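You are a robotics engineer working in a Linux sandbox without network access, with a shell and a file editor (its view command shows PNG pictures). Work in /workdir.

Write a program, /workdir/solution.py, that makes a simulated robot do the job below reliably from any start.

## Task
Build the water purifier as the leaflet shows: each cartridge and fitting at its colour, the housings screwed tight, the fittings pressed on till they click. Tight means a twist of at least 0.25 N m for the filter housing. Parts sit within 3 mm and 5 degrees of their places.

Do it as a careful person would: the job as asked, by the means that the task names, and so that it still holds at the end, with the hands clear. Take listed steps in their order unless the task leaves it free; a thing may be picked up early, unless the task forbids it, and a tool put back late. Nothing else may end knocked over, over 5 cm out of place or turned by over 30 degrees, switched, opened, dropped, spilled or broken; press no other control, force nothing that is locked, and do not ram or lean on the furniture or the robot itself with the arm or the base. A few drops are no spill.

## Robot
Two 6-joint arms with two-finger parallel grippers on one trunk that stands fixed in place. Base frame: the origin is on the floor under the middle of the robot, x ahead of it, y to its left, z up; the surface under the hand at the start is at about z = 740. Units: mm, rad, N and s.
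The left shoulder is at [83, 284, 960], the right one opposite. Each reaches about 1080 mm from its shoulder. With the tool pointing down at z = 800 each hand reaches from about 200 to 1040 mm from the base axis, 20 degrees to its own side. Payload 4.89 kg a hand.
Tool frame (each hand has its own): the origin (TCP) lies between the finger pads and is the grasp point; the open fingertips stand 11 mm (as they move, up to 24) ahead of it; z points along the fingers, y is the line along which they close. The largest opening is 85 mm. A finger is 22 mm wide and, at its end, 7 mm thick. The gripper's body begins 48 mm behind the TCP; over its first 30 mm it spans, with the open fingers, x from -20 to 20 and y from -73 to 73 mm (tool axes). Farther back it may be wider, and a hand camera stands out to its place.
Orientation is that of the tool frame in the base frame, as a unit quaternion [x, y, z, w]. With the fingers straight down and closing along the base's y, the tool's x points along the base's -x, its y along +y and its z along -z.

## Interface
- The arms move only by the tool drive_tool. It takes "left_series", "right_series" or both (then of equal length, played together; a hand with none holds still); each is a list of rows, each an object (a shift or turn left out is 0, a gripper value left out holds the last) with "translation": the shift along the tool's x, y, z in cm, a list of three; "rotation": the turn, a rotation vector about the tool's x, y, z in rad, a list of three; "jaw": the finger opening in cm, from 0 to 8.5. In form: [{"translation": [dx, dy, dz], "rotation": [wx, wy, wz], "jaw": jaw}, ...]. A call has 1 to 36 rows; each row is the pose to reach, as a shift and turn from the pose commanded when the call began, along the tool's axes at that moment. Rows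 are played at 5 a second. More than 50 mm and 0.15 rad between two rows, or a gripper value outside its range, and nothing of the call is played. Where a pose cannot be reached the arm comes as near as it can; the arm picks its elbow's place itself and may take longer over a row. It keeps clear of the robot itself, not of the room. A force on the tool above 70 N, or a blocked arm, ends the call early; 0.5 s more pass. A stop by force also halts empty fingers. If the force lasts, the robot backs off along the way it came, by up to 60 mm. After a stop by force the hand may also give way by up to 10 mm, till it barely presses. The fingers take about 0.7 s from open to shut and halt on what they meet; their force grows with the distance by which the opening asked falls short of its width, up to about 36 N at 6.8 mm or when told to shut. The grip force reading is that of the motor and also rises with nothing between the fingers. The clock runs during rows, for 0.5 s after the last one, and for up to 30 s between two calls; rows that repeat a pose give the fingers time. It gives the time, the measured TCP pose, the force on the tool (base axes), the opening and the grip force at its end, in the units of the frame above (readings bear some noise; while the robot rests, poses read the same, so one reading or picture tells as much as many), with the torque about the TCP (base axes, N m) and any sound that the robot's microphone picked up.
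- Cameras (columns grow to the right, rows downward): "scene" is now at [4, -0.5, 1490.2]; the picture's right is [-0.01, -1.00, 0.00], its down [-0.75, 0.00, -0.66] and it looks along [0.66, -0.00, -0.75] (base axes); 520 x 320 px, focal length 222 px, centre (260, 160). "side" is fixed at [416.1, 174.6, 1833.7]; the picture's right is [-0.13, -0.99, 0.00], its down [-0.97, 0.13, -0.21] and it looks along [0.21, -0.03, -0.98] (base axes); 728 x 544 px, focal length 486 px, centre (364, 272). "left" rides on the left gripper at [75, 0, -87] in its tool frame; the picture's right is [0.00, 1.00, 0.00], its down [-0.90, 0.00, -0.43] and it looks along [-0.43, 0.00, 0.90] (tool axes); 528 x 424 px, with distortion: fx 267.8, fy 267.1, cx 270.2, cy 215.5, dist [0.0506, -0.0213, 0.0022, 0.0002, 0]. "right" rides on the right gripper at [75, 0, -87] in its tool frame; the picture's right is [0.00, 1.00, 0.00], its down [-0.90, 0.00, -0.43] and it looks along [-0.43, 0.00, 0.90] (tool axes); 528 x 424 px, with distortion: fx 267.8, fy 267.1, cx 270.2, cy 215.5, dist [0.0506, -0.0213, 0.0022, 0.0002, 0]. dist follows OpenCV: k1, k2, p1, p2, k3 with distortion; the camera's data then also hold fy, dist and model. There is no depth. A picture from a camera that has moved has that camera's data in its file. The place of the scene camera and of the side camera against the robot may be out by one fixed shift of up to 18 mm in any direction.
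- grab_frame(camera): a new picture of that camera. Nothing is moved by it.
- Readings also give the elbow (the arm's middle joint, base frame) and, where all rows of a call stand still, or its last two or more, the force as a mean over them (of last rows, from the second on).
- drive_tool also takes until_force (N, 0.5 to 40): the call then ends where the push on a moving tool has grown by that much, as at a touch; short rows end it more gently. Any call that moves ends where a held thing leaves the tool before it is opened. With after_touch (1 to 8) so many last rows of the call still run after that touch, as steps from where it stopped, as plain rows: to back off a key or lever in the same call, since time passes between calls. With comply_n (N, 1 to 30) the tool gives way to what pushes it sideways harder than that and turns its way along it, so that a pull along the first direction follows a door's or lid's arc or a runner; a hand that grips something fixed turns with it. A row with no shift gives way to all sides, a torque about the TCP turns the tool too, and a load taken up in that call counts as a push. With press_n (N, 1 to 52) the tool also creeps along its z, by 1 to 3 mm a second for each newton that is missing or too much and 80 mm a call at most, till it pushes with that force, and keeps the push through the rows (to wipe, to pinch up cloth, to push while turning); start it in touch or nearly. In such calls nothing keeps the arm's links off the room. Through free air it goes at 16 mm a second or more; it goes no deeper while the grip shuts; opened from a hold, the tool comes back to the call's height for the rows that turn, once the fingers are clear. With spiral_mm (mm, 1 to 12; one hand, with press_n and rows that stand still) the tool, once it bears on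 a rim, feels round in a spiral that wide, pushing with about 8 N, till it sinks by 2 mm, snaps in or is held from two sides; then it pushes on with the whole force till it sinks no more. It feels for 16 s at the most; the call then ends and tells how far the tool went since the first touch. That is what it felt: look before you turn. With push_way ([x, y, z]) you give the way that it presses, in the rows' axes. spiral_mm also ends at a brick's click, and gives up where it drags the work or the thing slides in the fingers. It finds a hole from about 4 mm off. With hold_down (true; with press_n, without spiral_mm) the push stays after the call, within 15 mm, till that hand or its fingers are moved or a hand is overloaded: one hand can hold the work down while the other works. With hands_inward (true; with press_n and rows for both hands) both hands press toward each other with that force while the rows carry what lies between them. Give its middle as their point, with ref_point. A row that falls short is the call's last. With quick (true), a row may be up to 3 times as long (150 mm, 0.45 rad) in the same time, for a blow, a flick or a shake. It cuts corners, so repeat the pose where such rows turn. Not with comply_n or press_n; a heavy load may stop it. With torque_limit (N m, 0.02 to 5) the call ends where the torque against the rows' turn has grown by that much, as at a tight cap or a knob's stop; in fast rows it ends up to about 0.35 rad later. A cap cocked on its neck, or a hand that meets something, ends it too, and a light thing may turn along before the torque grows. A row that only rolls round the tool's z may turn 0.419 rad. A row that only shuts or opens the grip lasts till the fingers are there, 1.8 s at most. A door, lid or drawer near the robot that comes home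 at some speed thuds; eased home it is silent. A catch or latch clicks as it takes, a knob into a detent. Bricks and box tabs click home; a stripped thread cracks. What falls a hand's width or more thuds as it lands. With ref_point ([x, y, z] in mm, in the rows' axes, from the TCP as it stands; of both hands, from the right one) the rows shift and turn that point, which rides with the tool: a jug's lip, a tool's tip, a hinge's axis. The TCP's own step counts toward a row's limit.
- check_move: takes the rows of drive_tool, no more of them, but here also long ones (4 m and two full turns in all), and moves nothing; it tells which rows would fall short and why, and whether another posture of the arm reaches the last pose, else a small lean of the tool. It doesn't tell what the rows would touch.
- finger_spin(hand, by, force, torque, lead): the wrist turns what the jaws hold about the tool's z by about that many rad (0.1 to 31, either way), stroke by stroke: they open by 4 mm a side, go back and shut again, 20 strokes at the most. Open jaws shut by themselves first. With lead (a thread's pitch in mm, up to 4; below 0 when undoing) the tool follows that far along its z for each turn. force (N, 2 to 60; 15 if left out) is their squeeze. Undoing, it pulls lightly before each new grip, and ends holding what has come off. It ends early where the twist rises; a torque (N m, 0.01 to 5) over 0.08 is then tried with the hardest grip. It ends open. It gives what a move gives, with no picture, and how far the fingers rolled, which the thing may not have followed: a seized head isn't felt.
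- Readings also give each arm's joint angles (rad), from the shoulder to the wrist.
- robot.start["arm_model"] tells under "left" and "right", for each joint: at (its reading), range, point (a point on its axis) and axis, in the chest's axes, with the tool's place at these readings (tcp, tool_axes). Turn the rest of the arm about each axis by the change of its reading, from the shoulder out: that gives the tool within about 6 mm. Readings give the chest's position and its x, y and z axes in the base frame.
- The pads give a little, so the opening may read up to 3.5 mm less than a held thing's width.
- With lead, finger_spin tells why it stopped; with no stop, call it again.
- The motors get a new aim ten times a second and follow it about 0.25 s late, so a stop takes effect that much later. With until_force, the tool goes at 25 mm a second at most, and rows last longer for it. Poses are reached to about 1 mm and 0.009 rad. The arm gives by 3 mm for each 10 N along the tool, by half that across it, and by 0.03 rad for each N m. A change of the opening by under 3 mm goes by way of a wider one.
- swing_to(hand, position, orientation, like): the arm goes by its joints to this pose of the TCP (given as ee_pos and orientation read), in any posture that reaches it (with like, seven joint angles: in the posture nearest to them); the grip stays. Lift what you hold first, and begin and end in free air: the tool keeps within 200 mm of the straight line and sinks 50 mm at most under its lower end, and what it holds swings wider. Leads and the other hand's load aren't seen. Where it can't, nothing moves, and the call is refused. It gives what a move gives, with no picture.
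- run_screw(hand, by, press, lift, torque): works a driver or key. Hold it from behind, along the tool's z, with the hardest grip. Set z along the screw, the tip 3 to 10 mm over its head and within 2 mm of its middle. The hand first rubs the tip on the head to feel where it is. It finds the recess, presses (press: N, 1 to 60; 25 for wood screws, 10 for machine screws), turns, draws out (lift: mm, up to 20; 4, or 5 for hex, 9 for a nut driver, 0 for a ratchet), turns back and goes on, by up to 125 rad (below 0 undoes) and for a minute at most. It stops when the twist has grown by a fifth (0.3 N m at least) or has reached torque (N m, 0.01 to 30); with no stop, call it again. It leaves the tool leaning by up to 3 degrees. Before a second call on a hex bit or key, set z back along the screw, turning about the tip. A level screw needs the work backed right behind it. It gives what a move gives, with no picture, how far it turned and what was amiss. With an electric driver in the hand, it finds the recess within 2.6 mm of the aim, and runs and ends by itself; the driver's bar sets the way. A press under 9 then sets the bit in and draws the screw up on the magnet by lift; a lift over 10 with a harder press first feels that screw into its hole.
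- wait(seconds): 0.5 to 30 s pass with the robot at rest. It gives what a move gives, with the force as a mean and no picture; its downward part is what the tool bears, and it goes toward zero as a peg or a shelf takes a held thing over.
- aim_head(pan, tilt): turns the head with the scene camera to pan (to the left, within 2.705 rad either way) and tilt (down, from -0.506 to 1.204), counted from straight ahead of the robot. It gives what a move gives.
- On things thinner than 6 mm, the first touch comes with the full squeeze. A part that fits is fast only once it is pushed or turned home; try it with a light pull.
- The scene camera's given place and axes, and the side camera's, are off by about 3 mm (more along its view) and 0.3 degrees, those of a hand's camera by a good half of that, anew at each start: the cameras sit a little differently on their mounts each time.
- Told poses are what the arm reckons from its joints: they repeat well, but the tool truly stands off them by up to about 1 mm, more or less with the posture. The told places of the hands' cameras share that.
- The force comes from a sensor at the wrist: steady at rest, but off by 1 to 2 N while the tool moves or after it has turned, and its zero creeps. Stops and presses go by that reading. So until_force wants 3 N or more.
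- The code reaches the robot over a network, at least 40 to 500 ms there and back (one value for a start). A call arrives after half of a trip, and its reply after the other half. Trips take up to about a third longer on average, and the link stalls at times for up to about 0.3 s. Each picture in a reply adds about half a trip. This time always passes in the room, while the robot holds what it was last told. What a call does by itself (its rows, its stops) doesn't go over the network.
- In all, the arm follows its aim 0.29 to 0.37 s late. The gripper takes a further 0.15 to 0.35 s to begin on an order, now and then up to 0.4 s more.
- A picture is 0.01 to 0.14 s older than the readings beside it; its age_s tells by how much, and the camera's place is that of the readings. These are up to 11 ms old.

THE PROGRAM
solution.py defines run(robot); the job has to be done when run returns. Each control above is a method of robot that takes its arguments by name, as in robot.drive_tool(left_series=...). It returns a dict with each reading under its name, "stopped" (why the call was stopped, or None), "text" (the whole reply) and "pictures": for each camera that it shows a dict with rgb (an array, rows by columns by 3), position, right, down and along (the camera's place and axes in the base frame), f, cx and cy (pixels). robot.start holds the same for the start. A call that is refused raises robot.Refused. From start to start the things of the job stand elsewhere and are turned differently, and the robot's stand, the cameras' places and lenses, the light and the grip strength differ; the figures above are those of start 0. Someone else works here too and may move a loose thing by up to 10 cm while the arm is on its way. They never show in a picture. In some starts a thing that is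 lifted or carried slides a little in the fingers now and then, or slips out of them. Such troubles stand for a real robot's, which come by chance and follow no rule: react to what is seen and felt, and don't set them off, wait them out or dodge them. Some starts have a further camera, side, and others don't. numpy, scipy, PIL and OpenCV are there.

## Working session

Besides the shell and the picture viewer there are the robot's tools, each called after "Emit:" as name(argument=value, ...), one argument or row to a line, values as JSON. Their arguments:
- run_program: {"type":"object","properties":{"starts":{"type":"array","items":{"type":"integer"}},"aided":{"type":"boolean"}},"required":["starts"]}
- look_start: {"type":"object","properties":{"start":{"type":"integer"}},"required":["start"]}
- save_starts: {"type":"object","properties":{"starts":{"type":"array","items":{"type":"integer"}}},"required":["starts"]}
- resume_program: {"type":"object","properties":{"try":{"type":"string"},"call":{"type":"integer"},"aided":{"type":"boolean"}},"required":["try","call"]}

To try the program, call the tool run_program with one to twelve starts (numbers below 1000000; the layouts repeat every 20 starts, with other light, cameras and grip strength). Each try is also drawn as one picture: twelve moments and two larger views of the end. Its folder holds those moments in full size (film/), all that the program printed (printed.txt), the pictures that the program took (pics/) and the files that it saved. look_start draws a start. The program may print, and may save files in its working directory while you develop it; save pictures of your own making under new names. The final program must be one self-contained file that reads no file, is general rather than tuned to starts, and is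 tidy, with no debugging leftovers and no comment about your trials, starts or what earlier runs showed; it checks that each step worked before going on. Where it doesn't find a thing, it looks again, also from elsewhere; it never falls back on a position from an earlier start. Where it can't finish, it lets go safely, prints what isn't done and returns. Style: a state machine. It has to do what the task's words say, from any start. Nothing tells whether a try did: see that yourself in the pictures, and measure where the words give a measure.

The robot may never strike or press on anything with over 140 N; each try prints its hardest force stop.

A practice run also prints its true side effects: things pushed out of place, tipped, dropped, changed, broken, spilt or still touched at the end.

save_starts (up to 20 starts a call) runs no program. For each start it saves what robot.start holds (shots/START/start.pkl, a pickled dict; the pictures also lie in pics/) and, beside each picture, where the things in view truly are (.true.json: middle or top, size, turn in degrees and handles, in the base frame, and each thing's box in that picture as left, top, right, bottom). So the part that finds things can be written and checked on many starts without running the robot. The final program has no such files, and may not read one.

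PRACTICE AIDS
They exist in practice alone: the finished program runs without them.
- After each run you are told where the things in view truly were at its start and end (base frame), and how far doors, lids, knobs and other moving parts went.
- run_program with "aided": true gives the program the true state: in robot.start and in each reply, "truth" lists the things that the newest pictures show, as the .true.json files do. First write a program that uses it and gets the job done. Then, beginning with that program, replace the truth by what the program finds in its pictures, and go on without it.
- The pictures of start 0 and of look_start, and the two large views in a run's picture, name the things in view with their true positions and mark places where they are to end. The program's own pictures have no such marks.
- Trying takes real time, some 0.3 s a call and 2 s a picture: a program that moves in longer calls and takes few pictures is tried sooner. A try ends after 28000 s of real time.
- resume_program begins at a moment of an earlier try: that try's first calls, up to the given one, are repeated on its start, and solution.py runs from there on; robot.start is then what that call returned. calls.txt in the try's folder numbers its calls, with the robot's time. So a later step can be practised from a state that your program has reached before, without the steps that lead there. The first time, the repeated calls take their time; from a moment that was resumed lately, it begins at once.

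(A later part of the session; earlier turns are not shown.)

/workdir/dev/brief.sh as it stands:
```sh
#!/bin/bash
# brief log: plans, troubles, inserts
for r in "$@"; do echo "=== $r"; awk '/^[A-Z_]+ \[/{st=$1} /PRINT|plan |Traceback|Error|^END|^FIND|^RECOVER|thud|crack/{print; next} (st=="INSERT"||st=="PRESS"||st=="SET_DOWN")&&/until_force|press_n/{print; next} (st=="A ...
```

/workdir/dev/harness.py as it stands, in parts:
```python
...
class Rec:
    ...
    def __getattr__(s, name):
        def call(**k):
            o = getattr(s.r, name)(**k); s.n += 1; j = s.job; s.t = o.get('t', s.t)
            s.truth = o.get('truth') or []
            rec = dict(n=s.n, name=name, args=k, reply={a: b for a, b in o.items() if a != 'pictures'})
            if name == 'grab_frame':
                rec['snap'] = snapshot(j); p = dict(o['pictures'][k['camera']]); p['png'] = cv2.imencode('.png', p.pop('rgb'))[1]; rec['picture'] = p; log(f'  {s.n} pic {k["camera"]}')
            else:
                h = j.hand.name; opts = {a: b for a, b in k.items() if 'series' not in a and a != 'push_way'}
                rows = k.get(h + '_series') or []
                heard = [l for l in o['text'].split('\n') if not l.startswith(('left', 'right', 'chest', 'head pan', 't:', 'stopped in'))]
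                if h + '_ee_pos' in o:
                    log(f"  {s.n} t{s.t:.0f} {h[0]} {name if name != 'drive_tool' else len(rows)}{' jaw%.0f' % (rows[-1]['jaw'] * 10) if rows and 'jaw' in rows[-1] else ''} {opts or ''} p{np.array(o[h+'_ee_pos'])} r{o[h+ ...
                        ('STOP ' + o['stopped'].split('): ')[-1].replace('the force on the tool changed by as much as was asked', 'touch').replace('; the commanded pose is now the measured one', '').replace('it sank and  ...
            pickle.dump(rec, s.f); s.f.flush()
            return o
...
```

View /workdir/pics/a.png

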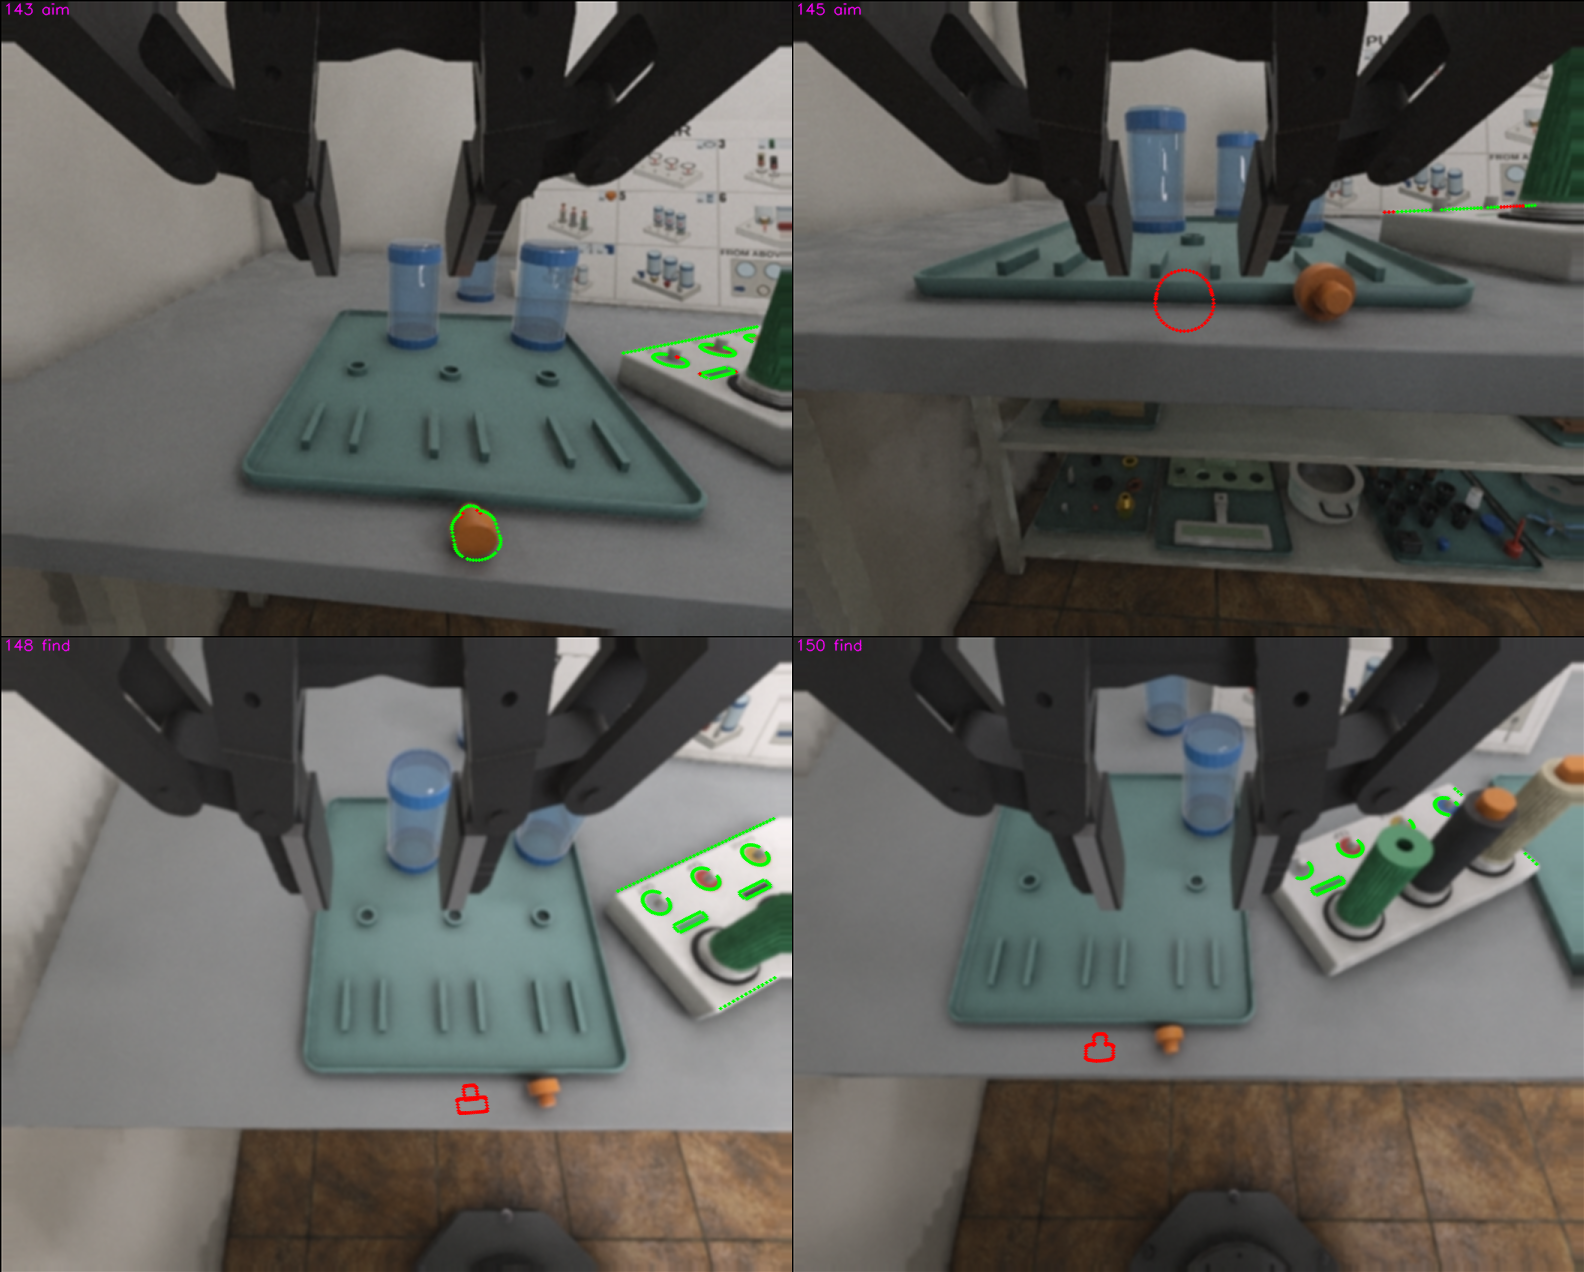

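```bash
cd /workdir; dev/brief.sh 017_start39 | cut -c1-175 | sed "s/{'until_force': \([0-9]*\)}/uf\1/; s/{'press_n': 10, 'spiral_mm': 4}/SPIRAL/"
```

```text
=== 017_start39
    plan left sealing ring at [632.4 240.2 754.5] cost 4.1 w59 lean 0/0 mount [863.9  18.8 772. ] cpu 0.4
ALIGN     => ERR[-0.2  0.7  0.6] |[ 0.2 -0.3  1.5] yaw -88.3/-88.0
  26 t53 l 14 uf6 p[864.8  17.4 791.1] r0.34 F[-0.3  0.1  1.1] Tz0.01 w58.3 g28 STOP touch; the commanded pose now lies on the row's line, as far along as the t
PRINT done: sealing ring
VERIFY     => ERR[-0.3  0.5  0.8] |[-0.1 -0.5  1.5] yaw -88.4/-88.0
    plan right sealing ring at [632.4 150.3 754.5] cost 4.1 w59 lean 0/0 mount [867.1 -66.6 772. ] cpu 0.2
ALIGN     => ERR[-0.7  0.1  0.4] tilt 1/0 |[-0.2  0.4  1.5] yaw -88.3/-88.0
  43 t84 r 13 uf6 p[867.4 -64.8 791.8] r-0.55 F[0.7 0.7 0.8] Tz0.0 w58.3 g28 STOP touch; the commanded pose now lies on the row's line, as far along as the tool
PRINT done: sealing ring
VERIFY     => ERR[0.2 0.7 0.8] |[-0.1  0.5  1.5] yaw -88.3/-88.0
    plan left sealing ring at [632.3 330.2 754.5] cost 8.0 w59 lean 0/0 DETOUR [688.  16. 740.] cpu 1.2
ALIGN     => ERR[-0.1 -0.1  0.1] tilt 1/0 |[-0.1  0.5  1.5] yaw -88.3/-88.0
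  59 t113 l 13 uf6 p[688.4  16.2 759.5] r-1.19 F[ 0.9 -0.9  1.6] Tz-0.01 w58.3 g28 STOP touch; the commanded pose now lies on the row's line, as far along as th
    plan right sealing ring at [688.5  16.1 742.6] cost 3.8 w59 lean 0/0 mount [ 869.5 -150.   772. ] cpu 0.2
ALIGN     => ERR[0.  0.5 1.8] |[-0.3  1.   1.5] yaw -88.3/-88.0
  74 t142 r 14 uf6 p[ 869.2 -149.9  791.4] r-0.65 F[-0.2  0.1  0.9] Tz0.02 w58.3 g27 STOP touch; the commanded pose now lies on the row's line, as far along as 
PRINT done: sealing ring
VERIFY     => ERR[-0.3  0.7  0.8] |[-0.3  1.1  1.5] yaw -88.3/-88.0
    plan right sediment cartridge at [ 939.7 -536.5  785.3] cost 2.0 w39 lean 10/10 mount [864.3  19.4 784. ] cpu 0.2
ALIGN     => ERR[-0.4  0.6  0.4] tilt 0/1 |[-0.5 -0.1  1.5] yaw -88.3/-88.0
  90 t170 r 14 uf6 p[865.1  19.2 868.6] r-0.20 F[0.3 0.  0.5] Tz0.01 w38.4 g24 STOP touch; the commanded pose now lies on the row's line, as far along as the to
PRINT done: sediment cartridge
VERIFY     => ERR[0.1 0.4 0.3] |[-0.3  0.   1.5] yaw -88.3/-88.0
    plan right carbon cartridge at [ 843.8 -301.6  789.3] cost 0.6 w39 lean 0/0 mount [866.9 -66.1 784. ] cpu 0.2
ALIGN     => ERR[-0.4  1.1 -0. ] |[-0.7  0.5  1.5] yaw -88.3/-88.0
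  105 t195 r 14 uf6 p[866.6 -66.1 868.1] r-0.29 F[-0.1  0.   0.1] Tz0.02 w40.0 g28 STOP touch; the commanded pose now lies on the row's line, as far along as th
PRINT done: carbon cartridge
VERIFY     => ERR[-0.5  0.7  0.3] |[-0.5  0.4  1.5] yaw -88.3/-88.0
    plan right membrane cartridge at [ 809.  -362.7  789.3] cost 0.2 w39 lean 0/0 mount [ 869.1 -150.2  784. ] cpu 0.3
ALIGN     => ERR[-0.8  0.7  1.5] |[-0.3  0.8  1.5] yaw -88.4/-88.0
  120 t220 r 14 uf6 p[ 869.8 -149.9  868.4] r-0.39 F[0.3 0.3 0.8] Tz-0.03 w39.1 g27 STOP touch; the commanded pose now lies on the row's line, as far along as t
PRINT done: membrane cartridge
VERIFY     => ERR[-0.2  0.9  0.3] |[-0.4  0.5  1.5] yaw -88.3/-88.0
    plan right top bung at [584.1  17.5 750.2] cost 7.1 w23.5 lean 10/10 mount [864.9  18.9 864. ] cpu 1.9
ALIGN     => ERR[-0.5 -0.2  0.3] tilt 1/0 |[-0.3 -0.1  1.5] yaw -88.3/-88.0
  136 t246 r 13 uf6 p[861.5  16.  902.3] r-0.20 F[-0.1  0.7  1.1] Tz-0.02 w23.9 g27 STOP touch; the commanded pose now lies on the row's line, as far along as t
PRINT done: top bung
VERIFY     => ERR[-0.6  0.5  0.2] |[-0.3  0.2  1.5] yaw -88.3/-88.0
    plan right top bung at [616.3 -90.2 750.2] cost 4.3 w23.5 lean 0/0 mount [866.8 -66.5 864. ] cpu 0.7
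ALIGN     => ERR[-0.7 -0.1  0.7] |[-0.2  0.4  1.5] yaw -88.3/-88.0
  151 t269 r 13 uf6 p[867.3 -66.2 900.8] r-0.28 F[-0.3 -0.3  1.1] Tz0.01 w23.6 g28 STOP touch; the commanded pose now lies on the row's line, as far along as th
PRINT done: top bung
VERIFY     => ERR[-0.9  0.9  0.2] |[-0.7  0.5  1.5] yaw -88.3/-88.0
    plan left top bung at [958.  200.6 750.2] cost 10.7 w23.5 lean 10/10 DETOUR [ 604. -152.  740.] cpu 2.9
ALIGN     => ERR[0.5 0.2 0.1] |[-0.7  0.5  1.5] yaw -88.3/-88.0
  168 t304 l 14 uf6 p[ 601.4 -152.9  775.8] r-2.21 F[ 0.2 -0.1  1.3] Tz0.0 w23.6 g27 STOP touch; the commanded pose now lies on the row's line, as far along as 
    plan right top bung at [ 605.  -152.   750.2] cost 4.1 w23.5 lean 0/0 mount [ 869.6 -150.1  864. ] cpu 0.6
FIND [top bung] call 175
    plan right top bung at [ 687.5 -101.   750.2] cost 3.8 w23.5 lean 0/0 mount [ 868.9 -150.2  864. ] cpu 0.5
ALIGN     => ERR[-1.2  0.4  0.6] tilt 0/1 |[-0.6  0.4  1.5] yaw -88.4/-88.0
  191 t343 r 12 uf6 p[ 871.2 -149.5  901. ] r0.13 F[-0.7 -0.5  1.1] Tz-0.01 w23.6 g28 STOP touch; the commanded pose now lies on the row's line, as far along as
PRINT done: top bung
VERIFY     => ERR[-0.6  0.3  0.2] |[-0.5  0.9  1.5] yaw -88.3/-88.0
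    plan left filter housing at [748.3 186.3 801.6] cost 2.5 w58 lean 10/10 mount [864.1  19.2 783.3] cpu 0.3
ALIGN     => ERR[-1.   0.3 -0.1] |[-0.2 -0.   1.5] yaw -88.3/-88.0
  208 t379 l 32 uf6 p[863.8  18.7 893.4] r-0.19 F[-0.2  0.1 -0.8] Tz0.01 w57.4 g27  
VERIFY     => ERR[-1.  -0.1 -0.1] |[-0.2 -0.2  1.5] yaw -88.2/-88.0
PRINT done: filter housing
VERIFY     => ERR[0.1 0.7 0.6] |[-0.4  0.3  1.5] yaw -88.2/-88.0
    plan left filter housing at [944.3 282.7 797.6] cost 3.9 w58 lean 20/20 mount [866.8 -65.7 783.3] cpu 0.1
ALIGN     => ERR[0.1 0.2 0.2] |[-0.2  0.6  1.5] yaw -88.2/-88.0
  262 t520 l 32 uf6 p[865.8 -64.3 891.9] r-0.37 F[ 0.2  0.2 -0.3] Tz-0.02 w57.4 g28  
VERIFY     => ERR[-1.   0.4 -0.1] |[-0.6  0.2  1.5] yaw -88.2/-88.0
PRINT done: filter housing
VERIFY     => ERR[-0.5 -0.2  0.6] |[-0.6  0.1  1.5] yaw -88.3/-88.0
    plan right filter housing at [832.3 150.2 801.6] cost 3.8 w58 lean 20/20 mount [ 869.1 -150.4  783.3] cpu 0.1
ALIGN     => ERR[-0.   0.5  3.4] tilt 0/1 |[-1.   0.3  1.5] yaw -88.2/-88.0
  309 t625 r 32 uf6 p[ 866.7 -151.4  892.5] r-0.40 F[ 1.   0.8 -0.7] Tz0.02 w58.0 g27 STOP touch; the commanded pose now lies on the row's line, as far along as
VERIFY     => ERR[-1.   0.3 -0.1] |[-1.  -0.2  1.5] yaw -88.7/-89.0
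PRINT done: filter housing
VERIFY     => ERR[-0.2 -0.3  0.6] |[ 0.5 -0.6  1.5] yaw -89.0/-89.0
    plan right tap knob at [ 776.8 -582.2  753.8] cost 0.5 w27.5 lean 0/0 mount [ 796.8 -102.5  772. ] cpu 0.4
ALIGN     => ERR[ 0.6  0.4 -0.5] |[0.4 0.1 1.5] yaw -88.9/-89.0
  351 t716 r 14 uf6 p[ 796.4 -101.4  809. ] r0.48 F[ 0.   0.  -1.9] Tz-0.01 w27.6 g28 STOP touch; the commanded pose now lies on the row's line, as far along as
PRINT done: tap knob
VERIFY     => ERR[-0.7  0.4 -0.2] |[0.2 0.1 1.5] yaw -89.1/-89.0
    plan right pressure gauge at [ 844.1 -445.4  758.9] cost 0.6 w34 lean 0/0 mount [795.5 -33.3 772. ] cpu 0.4
ALIGN     => ERR[-0.3 -0.1  0.7] yaw -88.9/-88.0 |[ 0.2 -0.2  1.5] yaw -89.0/-89.0
  367 t746 r 14 uf6 p[795.1 -33.7 811.7] r0.04 F[-0.5  0.3 -0.9] Tz-0.01 w34.4 g27 STOP touch; the commanded pose now lies on the row's line, as far along as th
PRINT done: pressure gauge
VERIFY     => ERR[-0.6  0.5 -0.2] yaw -88.9/-88.0 |[0.1 0.2 1.5] yaw -88.9/-89.0
    plan right spout at [ 722.9 -390.   809.5] cost 0.1 w7.9 lean 0/0 mount [ 797.9 -166.3  772. ] cpu 0.1
ALIGN     =>  |[-0.4  0.2  1.5] yaw -89.1/-89.0
  383 t774 r 14 uf6 p[ 786.5 -166.1  882.8] r0.15 F[0.4 0.3 2.1] Tz0.0 w8.1 g28 STOP touch; the commanded pose now lies on the row's line, as far along as the t
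  384 t776 r 5 uf14 p[ 786.7 -166.   882.9] r0.15 F[-0.2  0.1  1.7] Tz-0.01 w8.1 g28 STOP touch; the commanded pose now lies on the row's line, as far along as 
  385 t777 r 5 uf4 p[ 786.5 -166.4  889.9] r0.15 F[ 0.1  0.1 -1.1] Tz0.0 w8.1 g28  
PRINT press: the spout did not click
RECOVER [spout] call 385
ALIGN     =>  |[-0.8  0.9  1.5] yaw -89.3/-89.0
  391 t789 r 14 uf6 p[ 786.3 -166.1  882.1] r0.15 F[ 6.   1.1 -0.1] Tz-0.02 w8.1 g27 STOP touch; the commanded pose now lies on the row's line, as far along as 
PRINT done: spout
VERIFY     =>  |[-0.7  0.3  1.5] yaw -89.8/-90.0
    plan right inlet elbow at [ 718.3 -565.4  756.4] cost 2.1 w32.4 lean 10/10 mount [793.1  31.1 772. ] cpu 0.1
ALIGN     => ERR[-0.1  0.4 -0.3] tilt 0/1 yaw -89.3/-90.0 |[-0.5  0.4  1.5] yaw -89.6/-90.0
  411 t827 r 14 uf6 p[790.6  37.3 820.4] r0.41 F[ 0.3 -0.8  0.7] Tz0.01 w32.5 g27 STOP touch; the commanded pose now lies on the row's line, as far along as the
  412 t830 r 6 SPIRAL p[790.4  36.9 810.3] r0.41 F[ 0.9 -1.   1. ] Tz0.05 w32.5 g27 STOP sank the right: [0.1, -0.1, -0.9]|heard: snap
PRINT done: inlet elbow
VERIFY     => ERR[ 0.2  1.  -0.6] yaw -89.2/-91.0 |[-0.2  0.3  1.5] yaw -89.5/-90.0
END t=838.2 real=1638 left=[]
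```

```bash
cd /workdir; sed -i "s/.replace('; the commanded pose is now the measured one', '')/.split('; the commanded')[0]/" dev/harness.py; sed -i "s/ | cut -c1-200; done/ | sed \"s|{'until_force': \\\\([0-9]*\\\\)}|uf\\\\1|; s|{'press_n': 10, 'spiral_mm': 4}|SPIRAL|\" | cut -c1-200; done/" dev/brief.sh; f() { sed "s/; the commanded pose now lies on the row's line, as far along as the tool[a-z ]*//" | cut -c1-170; }; awk '/^  (38[2-9]|39[0-3]) /' runs/017_start39/log.txt | f; awk '/^  30[0-9] /{p=1} /^  339 /{p=0} p' runs/017_start39/log.txt | f; grep -h "spiral" runs/017_start{22,27,34}/log.txt | f; grep -h -A4 "^INSERT \[spout" runs/01[47]_start*/log.txt | f
```

```text
  382 pic right
  383 t774 r 14 {'until_force': 6} p[ 786.5 -166.1  882.8] r0.15 F[0.4 0.3 2.1] Tz0.0 w8.1 g28 STOP touch
  384 t776 r 5 {'until_force': 14} p[ 786.7 -166.   882.9] r0.15 F[-0.2  0.1  1.7] Tz-0.01 w8.1 g28 STOP touch
  385 t777 r 5 {'until_force': 4} p[ 786.5 -166.4  889.9] r0.15 F[ 0.1  0.1 -1.1] Tz0.0 w8.1 g28  
  386 t780 r 9 {'until_force': 15} p[ 786.2 -166.3  908.5] r0.15 F[ 0.2 -0.1 -0.2] Tz0.02 w8.1 g28  
  387 t781 r 4  p[ 786.1 -166.1 1020.7] r0.14 F[-0.6 -0.2 -0.5] Tz0.01 w8.1 g28  
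  388 pic right
  389 t784 r 4  p[ 785.3 -165.7  908.9] r0.15 F[-0.2 -0.1  0.4] Tz0.01 w8.1 g28  
  390 pic right
  391 t789 r 14 {'until_force': 6} p[ 786.3 -166.1  882.1] r0.15 F[ 6.   1.1 -0.1] Tz-0.02 w8.1 g27 STOP touch: snap
  392 t790 r 1 jaw20  p[ 786.4 -166.1  882.1] r0.15 F[ 0.2  0.2 -0.6] Tz-0.01 w20.1 g0  
  393 t792 r 6  p[ 784.3 -166.7  949. ] r0.15 F[ 0.2 -0.3 -0.6] Tz0.0 w20.1 g0  
  300 t600 r 3  p[817.2 134.4 904.2] r-0.30 F[ 3.5  1.9 -0.3] Tz0.01 w70.7 g0  
  301 pic right
      fit filter housing v2 w2 d[0.1 0.1 0. ] r[0. 0. 0.] q0.70
      fit filter housing v2 w2 d[-0. -0.  0.] r[0. 0. 0.] q0.71
      fit filter housing v2 w5 d[ 0.5  0.4 -1.1] r[0.2 0.4 0. ] q0.72
      fit filter housing v1 w2 d[0.1 0.  0. ] r[0. 0. 0.] q0.69
    => ERR[-0.5  0.1  0.6] tilt 0/0 | base 
GRASP [filter housing] call 301
  302 t606 r 25 {'until_force': 6} p[830.7 148.9 850.1] r-0.30 F[ 0.3 -0.3  0.1] Tz0.01 w70.7 g0  
  303 t609 r 1 jaw0  p[830.7 148.8 850.2] r-0.30 F[-0.1 -0.5  0.1] Tz-0.01 w58.0 g28  
  304 t610 r 4  p[830.8 148.9 885.1] r-0.30 F[-0.2 -0.3 -1.5] Tz0.0 w58.0 g28  
    => ERR[-0.9 -0.   0.5] tilt 0/0 | base 
CARRY [filter housing] call 304
  305 t614 r 15  p[ 868.  -151.9 1022.5] r-0.41 F[ 0.5  0.  -1.4] Tz0.0 w58.0 g28  
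  306 pic right
      fit ? v1 w3 d[-0.6  0.2  0. ] r[0.  0.  0.1] q0.84
      fit ? v1 w3 d[-0.  0.  0.] r[0. 0. 0.] q0.84
    => ERR[-0.3  0.2 -0.1] tilt 0/0 | base ERR[-1.2  0.3  1.5] tilt 0/0 yaw -88.2/-88.0
ALIGN [filter housing] call 306
  307 t616 r 2  p[ 867.  -150.7 1001.9] r-0.41 F[ 0.3 -0.2 -1.7] Tz0.01 w58.0 g27  
  308 pic right
      fit ? v1 w3 d[0.2 0.  0. ] r[ 0.  0. -0.] q0.84
      fit ? v1 w3 d[-0.  0.  0.] r[ 0.  0. -0.] q0.84
      fit filter housing v2 w1 d[0.3 0.2 0.1] r[-0. -0. -0.] q0.51
      fit filter housing v2 w1 d[-0. -0. -0.] r[-0. -0. -0.] q0.51
      fit filter housing v2 w3 d[-0.1 -0.1  0.1] r[ 0. -0.  0.] q0.51
    => ERR[-0.   0.5  3.4] tilt 0/1 | base ERR[-1.   0.3  1.5] tilt 0/0 yaw -88.2/-88.0
INSERT [filter housing] call 308
  309 t625 r 32 {'until_force': 6} p[ 866.7 -151.4  892.5] r-0.40 F[ 1.   0.8 -0.7] Tz0.02 w58.0 g27 STOP touch
  310 t626 r 1 jaw70  p[ 866.7 -151.4  892.5] r-0.40 F[ 0.  -0.2  0.7] Tz0.0 w70.4 g0  
  311 t628 r 5  p[ 849.7 -162.5  947.7] r-0.41 F[ 0.3 -0.1  0. ] Tz0.01 w70.4 g0  
    => ERR[-0.8  0.8  3. ] tilt 0/0 | base 
VERIFY [filter housing] call 311
  312 pic right
      fit ? v1 w3 d[-0.1 -0.5  0. ] r[ 0.   0.  -0.4] q0.80
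      fit ? v1 w3 d[ 0. -0.  0.] r[ 0.  0. -0.] q0.80
      fit filter housing v1 w2 d[-0.1  0.2  0. ] r[ 0.  0. -0.] q0.73
      fit filter housing v1 w2 d[-0. -0.  0.] r[ 0.  0. -0.] q0.73
      fit filter housing v1 w5 d[ 0.3  0.2 -0.6] r[-0.2  0.5 -0. ] q0.78
    => ERR[-1.   0.3 -0.1] tilt 0/0 | base ERR[-1.  -0.2  1.5] tilt 0/0 yaw -88.7/-89.0
REGRIP [filter housing] call 312
  313 t634 r 20  p[ 868.7 -150.3  939.7] r-2.90 F[-4.4 -2.1  1.2] Tz0.04 w70.4 g0  
  314 pic right
      fit ? v1 w3 d[1.2 0.2 0. ] r[ 0.   0.  -0.1] q0.70
      fit ? v1 w3 d[ 0. -0.  0.] r[ 0.  0. -0.] q0.70
  315 t639 r 19 {'until_force': 6} p[ 869.  -150.9  890.4] r-2.90 F[-0.4  0.4  0.8] Tz0.0 w70.1 g0  
    => ERR[ 0.   0.4 -0.1] tilt 0/0 | base 
SCREW [filter housing] call 315
  316 t641 r 1 jaw0  p[ 869.  -150.4  890.7] r-2.90 F[0.  2.9 2.3] Tz-0.01 w57.7 g28  
  317 t645 r 16 {'torque_limit': 0.3} p[ 868.7 -150.2  888.1] r2.90 F[10.   8.8 -1.5] Tz0.01 w57.7 g27  
  318 t646 r 1 jaw70  p[ 868.9 -151.   887. ] r2.90 F[ 9.9  5.6 -3. ] Tz-0.03 w70.1 g0  
    => ERR[0.  0.4 2.9] tilt 0/0 | base ERR[ 0.2 -0.   1.5] tilt 0/0 yaw -88.8/-89.0
SCREW [filter housing] call 318
  319 t650 r 16  p[ 868.9 -151.1  886.9] r-2.90 F[ 0.1  0.  -0.6] Tz0.0 w70.1 g0  
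  320 t652 r 1 jaw0  p[ 869.1 -150.3  888.4] r-2.90 F[0.7 3.1 1.3] Tz-0.02 w58.0 g27  
  321 t656 r 16 {'torque_limit': 0.3} p[ 868.9 -150.1  885.6] r2.90 F[10.   7.8 -0.8] Tz0.04 w58.0 g28  
  322 t657 r 1 jaw70  p[ 868.7 -151.   884.8] r2.90 F[ 9.4  5.6 -2.6] Tz-0.03 w70.4 g0  
    => ERR[1.  0.4 4.9] tilt 0/0 | base ERR[ 0.2 -0.   1.5] tilt 0/0 yaw -88.8/-89.0
SCREW [filter housing] call 322
  323 t661 r 16  p[ 868.8 -151.   884.6] r-2.91 F[-0.2 -0.2  0.6] Tz0.01 w70.4 g0  
  324 t663 r 1 jaw0  p[ 868.9 -150.2  884.9] r-2.90 F[0.4 2.5 0.2] Tz-0.01 w58.0 g27  
  325 t667 r 16 {'torque_limit': 0.3} p[ 868.8 -150.   882.2] r2.89 F[ 9.   8.9 -2.3] Tz0.03 w58.0 g28  
  326 t668 r 1 jaw70  p[ 868.9 -151.1  882.2] r2.90 F[ 9.6  5.7 -2.9] Tz-0.03 w70.1 g0  
    => ERR[1.  0.4 7.9] tilt 0/0 | base ERR[ 0.2 -0.   1.5] tilt 0/0 yaw -88.8/-89.0
SCREW [filter housing] call 326
  327 t672 r 16  p[ 868.9 -151.2  881.5] r-2.90 F[-0.1  0.2 -0.3] Tz0.02 w70.1 g0  
  328 t674 r 1 jaw0  p[ 869.1 -150.2  881.9] r-2.90 F[ 0.6  4.2 -0.1] Tz0.06 w57.4 g27  
  329 t677 r 11 {'torque_limit': 0.3} p[ 868.8 -150.6  881.4] r-2.10 F[1.8 1.9 0.2] Tz-0.01 w57.4 g28  
  330 t680 r 11 {'torque_limit': 0.3} p[ 868.  -151.6  881.1] r-1.34 F[ 1.1  0.2 -0.5] Tz-0.29 w56.7 g27 STOP the torque grew by the amount asked 
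  331 t682 r 1 jaw70  p[ 867.8 -151.7  881.1] r-1.34 F[ 1.1  0.6 -0.9] Tz0.01 w70.4 g0  
    => ERR[1.  0.4 8.9] tilt 0/0 | base ERR[ 1.2 -0.   1.5] tilt 0/0 yaw -88.8/-89.0
TIGHTEN [filter housing] call 331
  332 t684 r 1 jaw0  p[ 867.5 -151.7  881.2] r-1.34 F[ 0.5 -0.1 -0.3] Tz0.02 w56.7 g28  
  333 t684 r 1  p[ 867.8 -151.8  881.3] r-1.33 F[-4.1 -2.7 -0.2] Tz0.33 w56.7 g28  
  334 t685 r 1  p[ 867.8 -151.8  881.3] r-1.32 F[-4.3 -2.7  0.2] Tz0.45 w56.7 g28  
  335 t686 r 1  p[ 867.8 -151.8  881.2] r-1.30 F[-4.1 -2.8  0.1] Tz0.55 w56.7 g28  
  336 t688 r 1 jaw70  p[ 867.8 -151.9  881.3] r-1.29 F[ 1.4  0.7 -0.7] Tz0.01 w70.4 g0  
  337 t689 r 5  p[ 868.6 -150.8  931.2] r-1.28 F[ 1.1  0.6 -0.8] Tz-0.01 w70.4 g0  
    => ERR[1.  0.4 8.9] tilt 0/0 | base 
VERIFY [filter housing] call 337
  338 pic right
      fit ? v1 w3 d[-0.7 -0.6  0. ] r[ 0.   0.  -0.2] q0.66
      fit ? v1 w3 d[-0.  0.  0.] r[0. 0. 0.] q0.66
      fit filter housing v1 w2 d[-0.2  0.3  0. ] r[ 0.  0. -0.] q0.62
      fit filter housing v1 w2 d[0. 0. 0.] r[ 0.  0. -0.] q0.62
      fit filter housing v1 w5 d[-0.2  0.3 -0.6] r[-0.5  0.4 -0. ] q0.63
PRINT done: filter housing
    => ERR[-0.2 -0.3  0.6] tilt 0/0 | base ERR[ 0.5 -0.6  1.5] tilt 0/0 yaw -89.0/-89.0
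CHOOSE [tap knob] call 338
    plan right tap knob at [ 776.8 -582.2  753.8] cost 0.5 w27.5 lean 0/0 mount [ 796.8 -102.5  772. ] cpu 0.4
AIM [tap knob] call 338
  27 t64 r 6 {'press_n': 10, 'spiral_mm': 4} p[792.6 -76.1 790.7] r-0.25 F[0.9 0.3 1.2] Tz0.01 w58.9 g22 STOP sank the right: [-0.7, -0.7, -5.0]
  43 t96 r 6 {'press_n': 10, 'spiral_mm': 4} p[ 793.  -159.2  790.8] r-0.09 F[-0.1 -0.2  2.1] Tz-0.01 w58.9 g22 STOP sank the right: [-0.2, 0.3, -4.9]
  338 t756 r 6 {'press_n': 10, 'spiral_mm': 4} p[723.  -54.8 810.2] r0.33 F[ 0.6 -0.1  1.6] Tz0.0 w32.5 g22 STOP sank the right: [-0.4, -1.1, -9.9]|heard: snap
  27 t70 r 6 {'press_n': 10, 'spiral_mm': 4} p[ 598.5 -198.7  791.7] r-0.29 F[0.4 0.5 0.6] Tz0.0 w58.3 g23 STOP sank the right: [-1.0, -0.7, -5.5]
  43 t117 r 6 {'press_n': 10, 'spiral_mm': 4} p[ 561.7 -123.9  791.6] r-0.41 F[ 2.8 -4.3  5.8] Tz-0.18 w58.3 g22  the right: [-0.5, -1.0, 0.0]
  27 t69 r 6 {'press_n': 10, 'spiral_mm': 4} p[588.5 126.8 791.3] r-0.05 F[0.7 0.3 1.9] Tz0.0 w58.4 g25 STOP sank the right: [-0.9, -0.4, -5.6]
  43 t105 r 6 {'press_n': 10, 'spiral_mm': 4} p[579.3  42.6 791.3] r-0.15 F[0.9 0.5 2. ] Tz-0.02 w58.4 g24 STOP sank the right: [-1.2, -0.6, -5.9]
  61 t145 l 6 {'press_n': 10, 'spiral_mm': 4} p[571.4 -41.5 791. ] r0.70 F[0.2 0.5 0.7] Tz0.01 w58.4 g24 STOP sank the left: [-0.4, 0.1, -8.9]
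INSERT [spout] call 59
  60 t118 r 14 {'until_force': 6} p[615.1 -49.1 894.2] r0.50 F[-0.7  0.1  1.7] Tz0.0 w7.9 g36 STOP row 10 (right hand): the force on the tool changed by as much as was as
  61 t126 r 6 {'press_n': 10, 'spiral_mm': 4} p[615.  -48.7 881.9] r0.49 F[-0.2 -0.8  1.2] Tz0.06 w7.9 g36 STOP row 6 (right hand): it sank and bears again, or is held fr
    =>  | base 
PRESS [spout] call 61
--
INSERT [spout] call 82
  83 t158 r 14 {'until_force': 6} p[568.6 -47.6 882.2] r0.58 F[ 5.9  0.4 -0.6] Tz-0.03 w8.1 g22 STOP row 14 (right hand): the force on the tool changed by as much as was 
    =>  | base 
PRESS [spout] call 83
  84 t160 r 1 jaw20  p[569.2 -47.6 882.4] r0.58 F[ 0.1  0.1 -0.3] Tz-0.02 w20.1 g0  
--
INSERT [spout] call 72
  73 t139 r 14 {'until_force': 6} p[ 696.9 -207.4  894.6] r0.07 F[-0.4 -0.4  1. ] Tz-0.01 w8.1 g27 STOP row 10 (right hand): the force on the tool changed by as much as w
  74 t147 r 6 {'press_n': 10, 'spiral_mm': 4} p[ 698.  -206.1  882. ] r0.08 F[ 1.4 -0.2  0.1] Tz-0.04 w8.1 g27 STOP row 6 (right hand): it sank and bears again, or is hel
    =>  | base 
PRESS [spout] call 74
--
INSERT [spout] call 70
  71 t154 r 14 {'until_force': 6} p[664.2 -92.  881.9] r-1.27 F[-0.2  4.3 -0.2] Tz-0.01 w7.9 g40 STOP row 14 (right hand): the force on the tool changed by as much as was
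    =>  | base 
PRESS [spout] call 71
  72 t157 r 1 jaw20  p[664.3 -91.7 881.9] r-1.27 F[0.2 0.2 0.1] Tz-0.01 w19.5 g0  
--
INSERT [spout] call 320
  321 t717 r 14 {'until_force': 6} p[ 714.2 -258.1  882.2] r0.04 F[ 3.5  0.4 -0.1] Tz0.01 w8.1 g22 STOP touch: snap
    =>  | base 
PRESS [spout] call 321
  322 t719 r 1 jaw20  p[ 713.1 -258.   882.2] r0.04 F[-0.2  0.  -0.5] Tz0.0 w20.1 g0  
--
INSERT [spout] call 382
  383 t774 r 14 {'until_force': 6} p[ 786.5 -166.1  882.8] r0.15 F[0.4 0.3 2.1] Tz0.0 w8.1 g28 STOP touch
    =>  | base 
PRESS [spout] call 383
  384 t776 r 5 {'until_force': 14} p[ 786.7 -166.   882.9] r0.15 F[-0.2  0.1  1.7] Tz-0.01 w8.1 g28 STOP touch
--
INSERT [spout] call 390
  391 t789 r 14 {'until_force': 6} p[ 786.3 -166.1  882.1] r0.15 F[ 6.   1.1 -0.1] Tz-0.02 w8.1 g27 STOP touch: snap
    =>  | base 
PRESS [spout] call 391
  392 t790 r 1 jaw20  p[ 786.4 -166.1  882.1] r0.15 F[ 0.2  0.2 -0.6] Tz-0.01 w20.1 g0  
```

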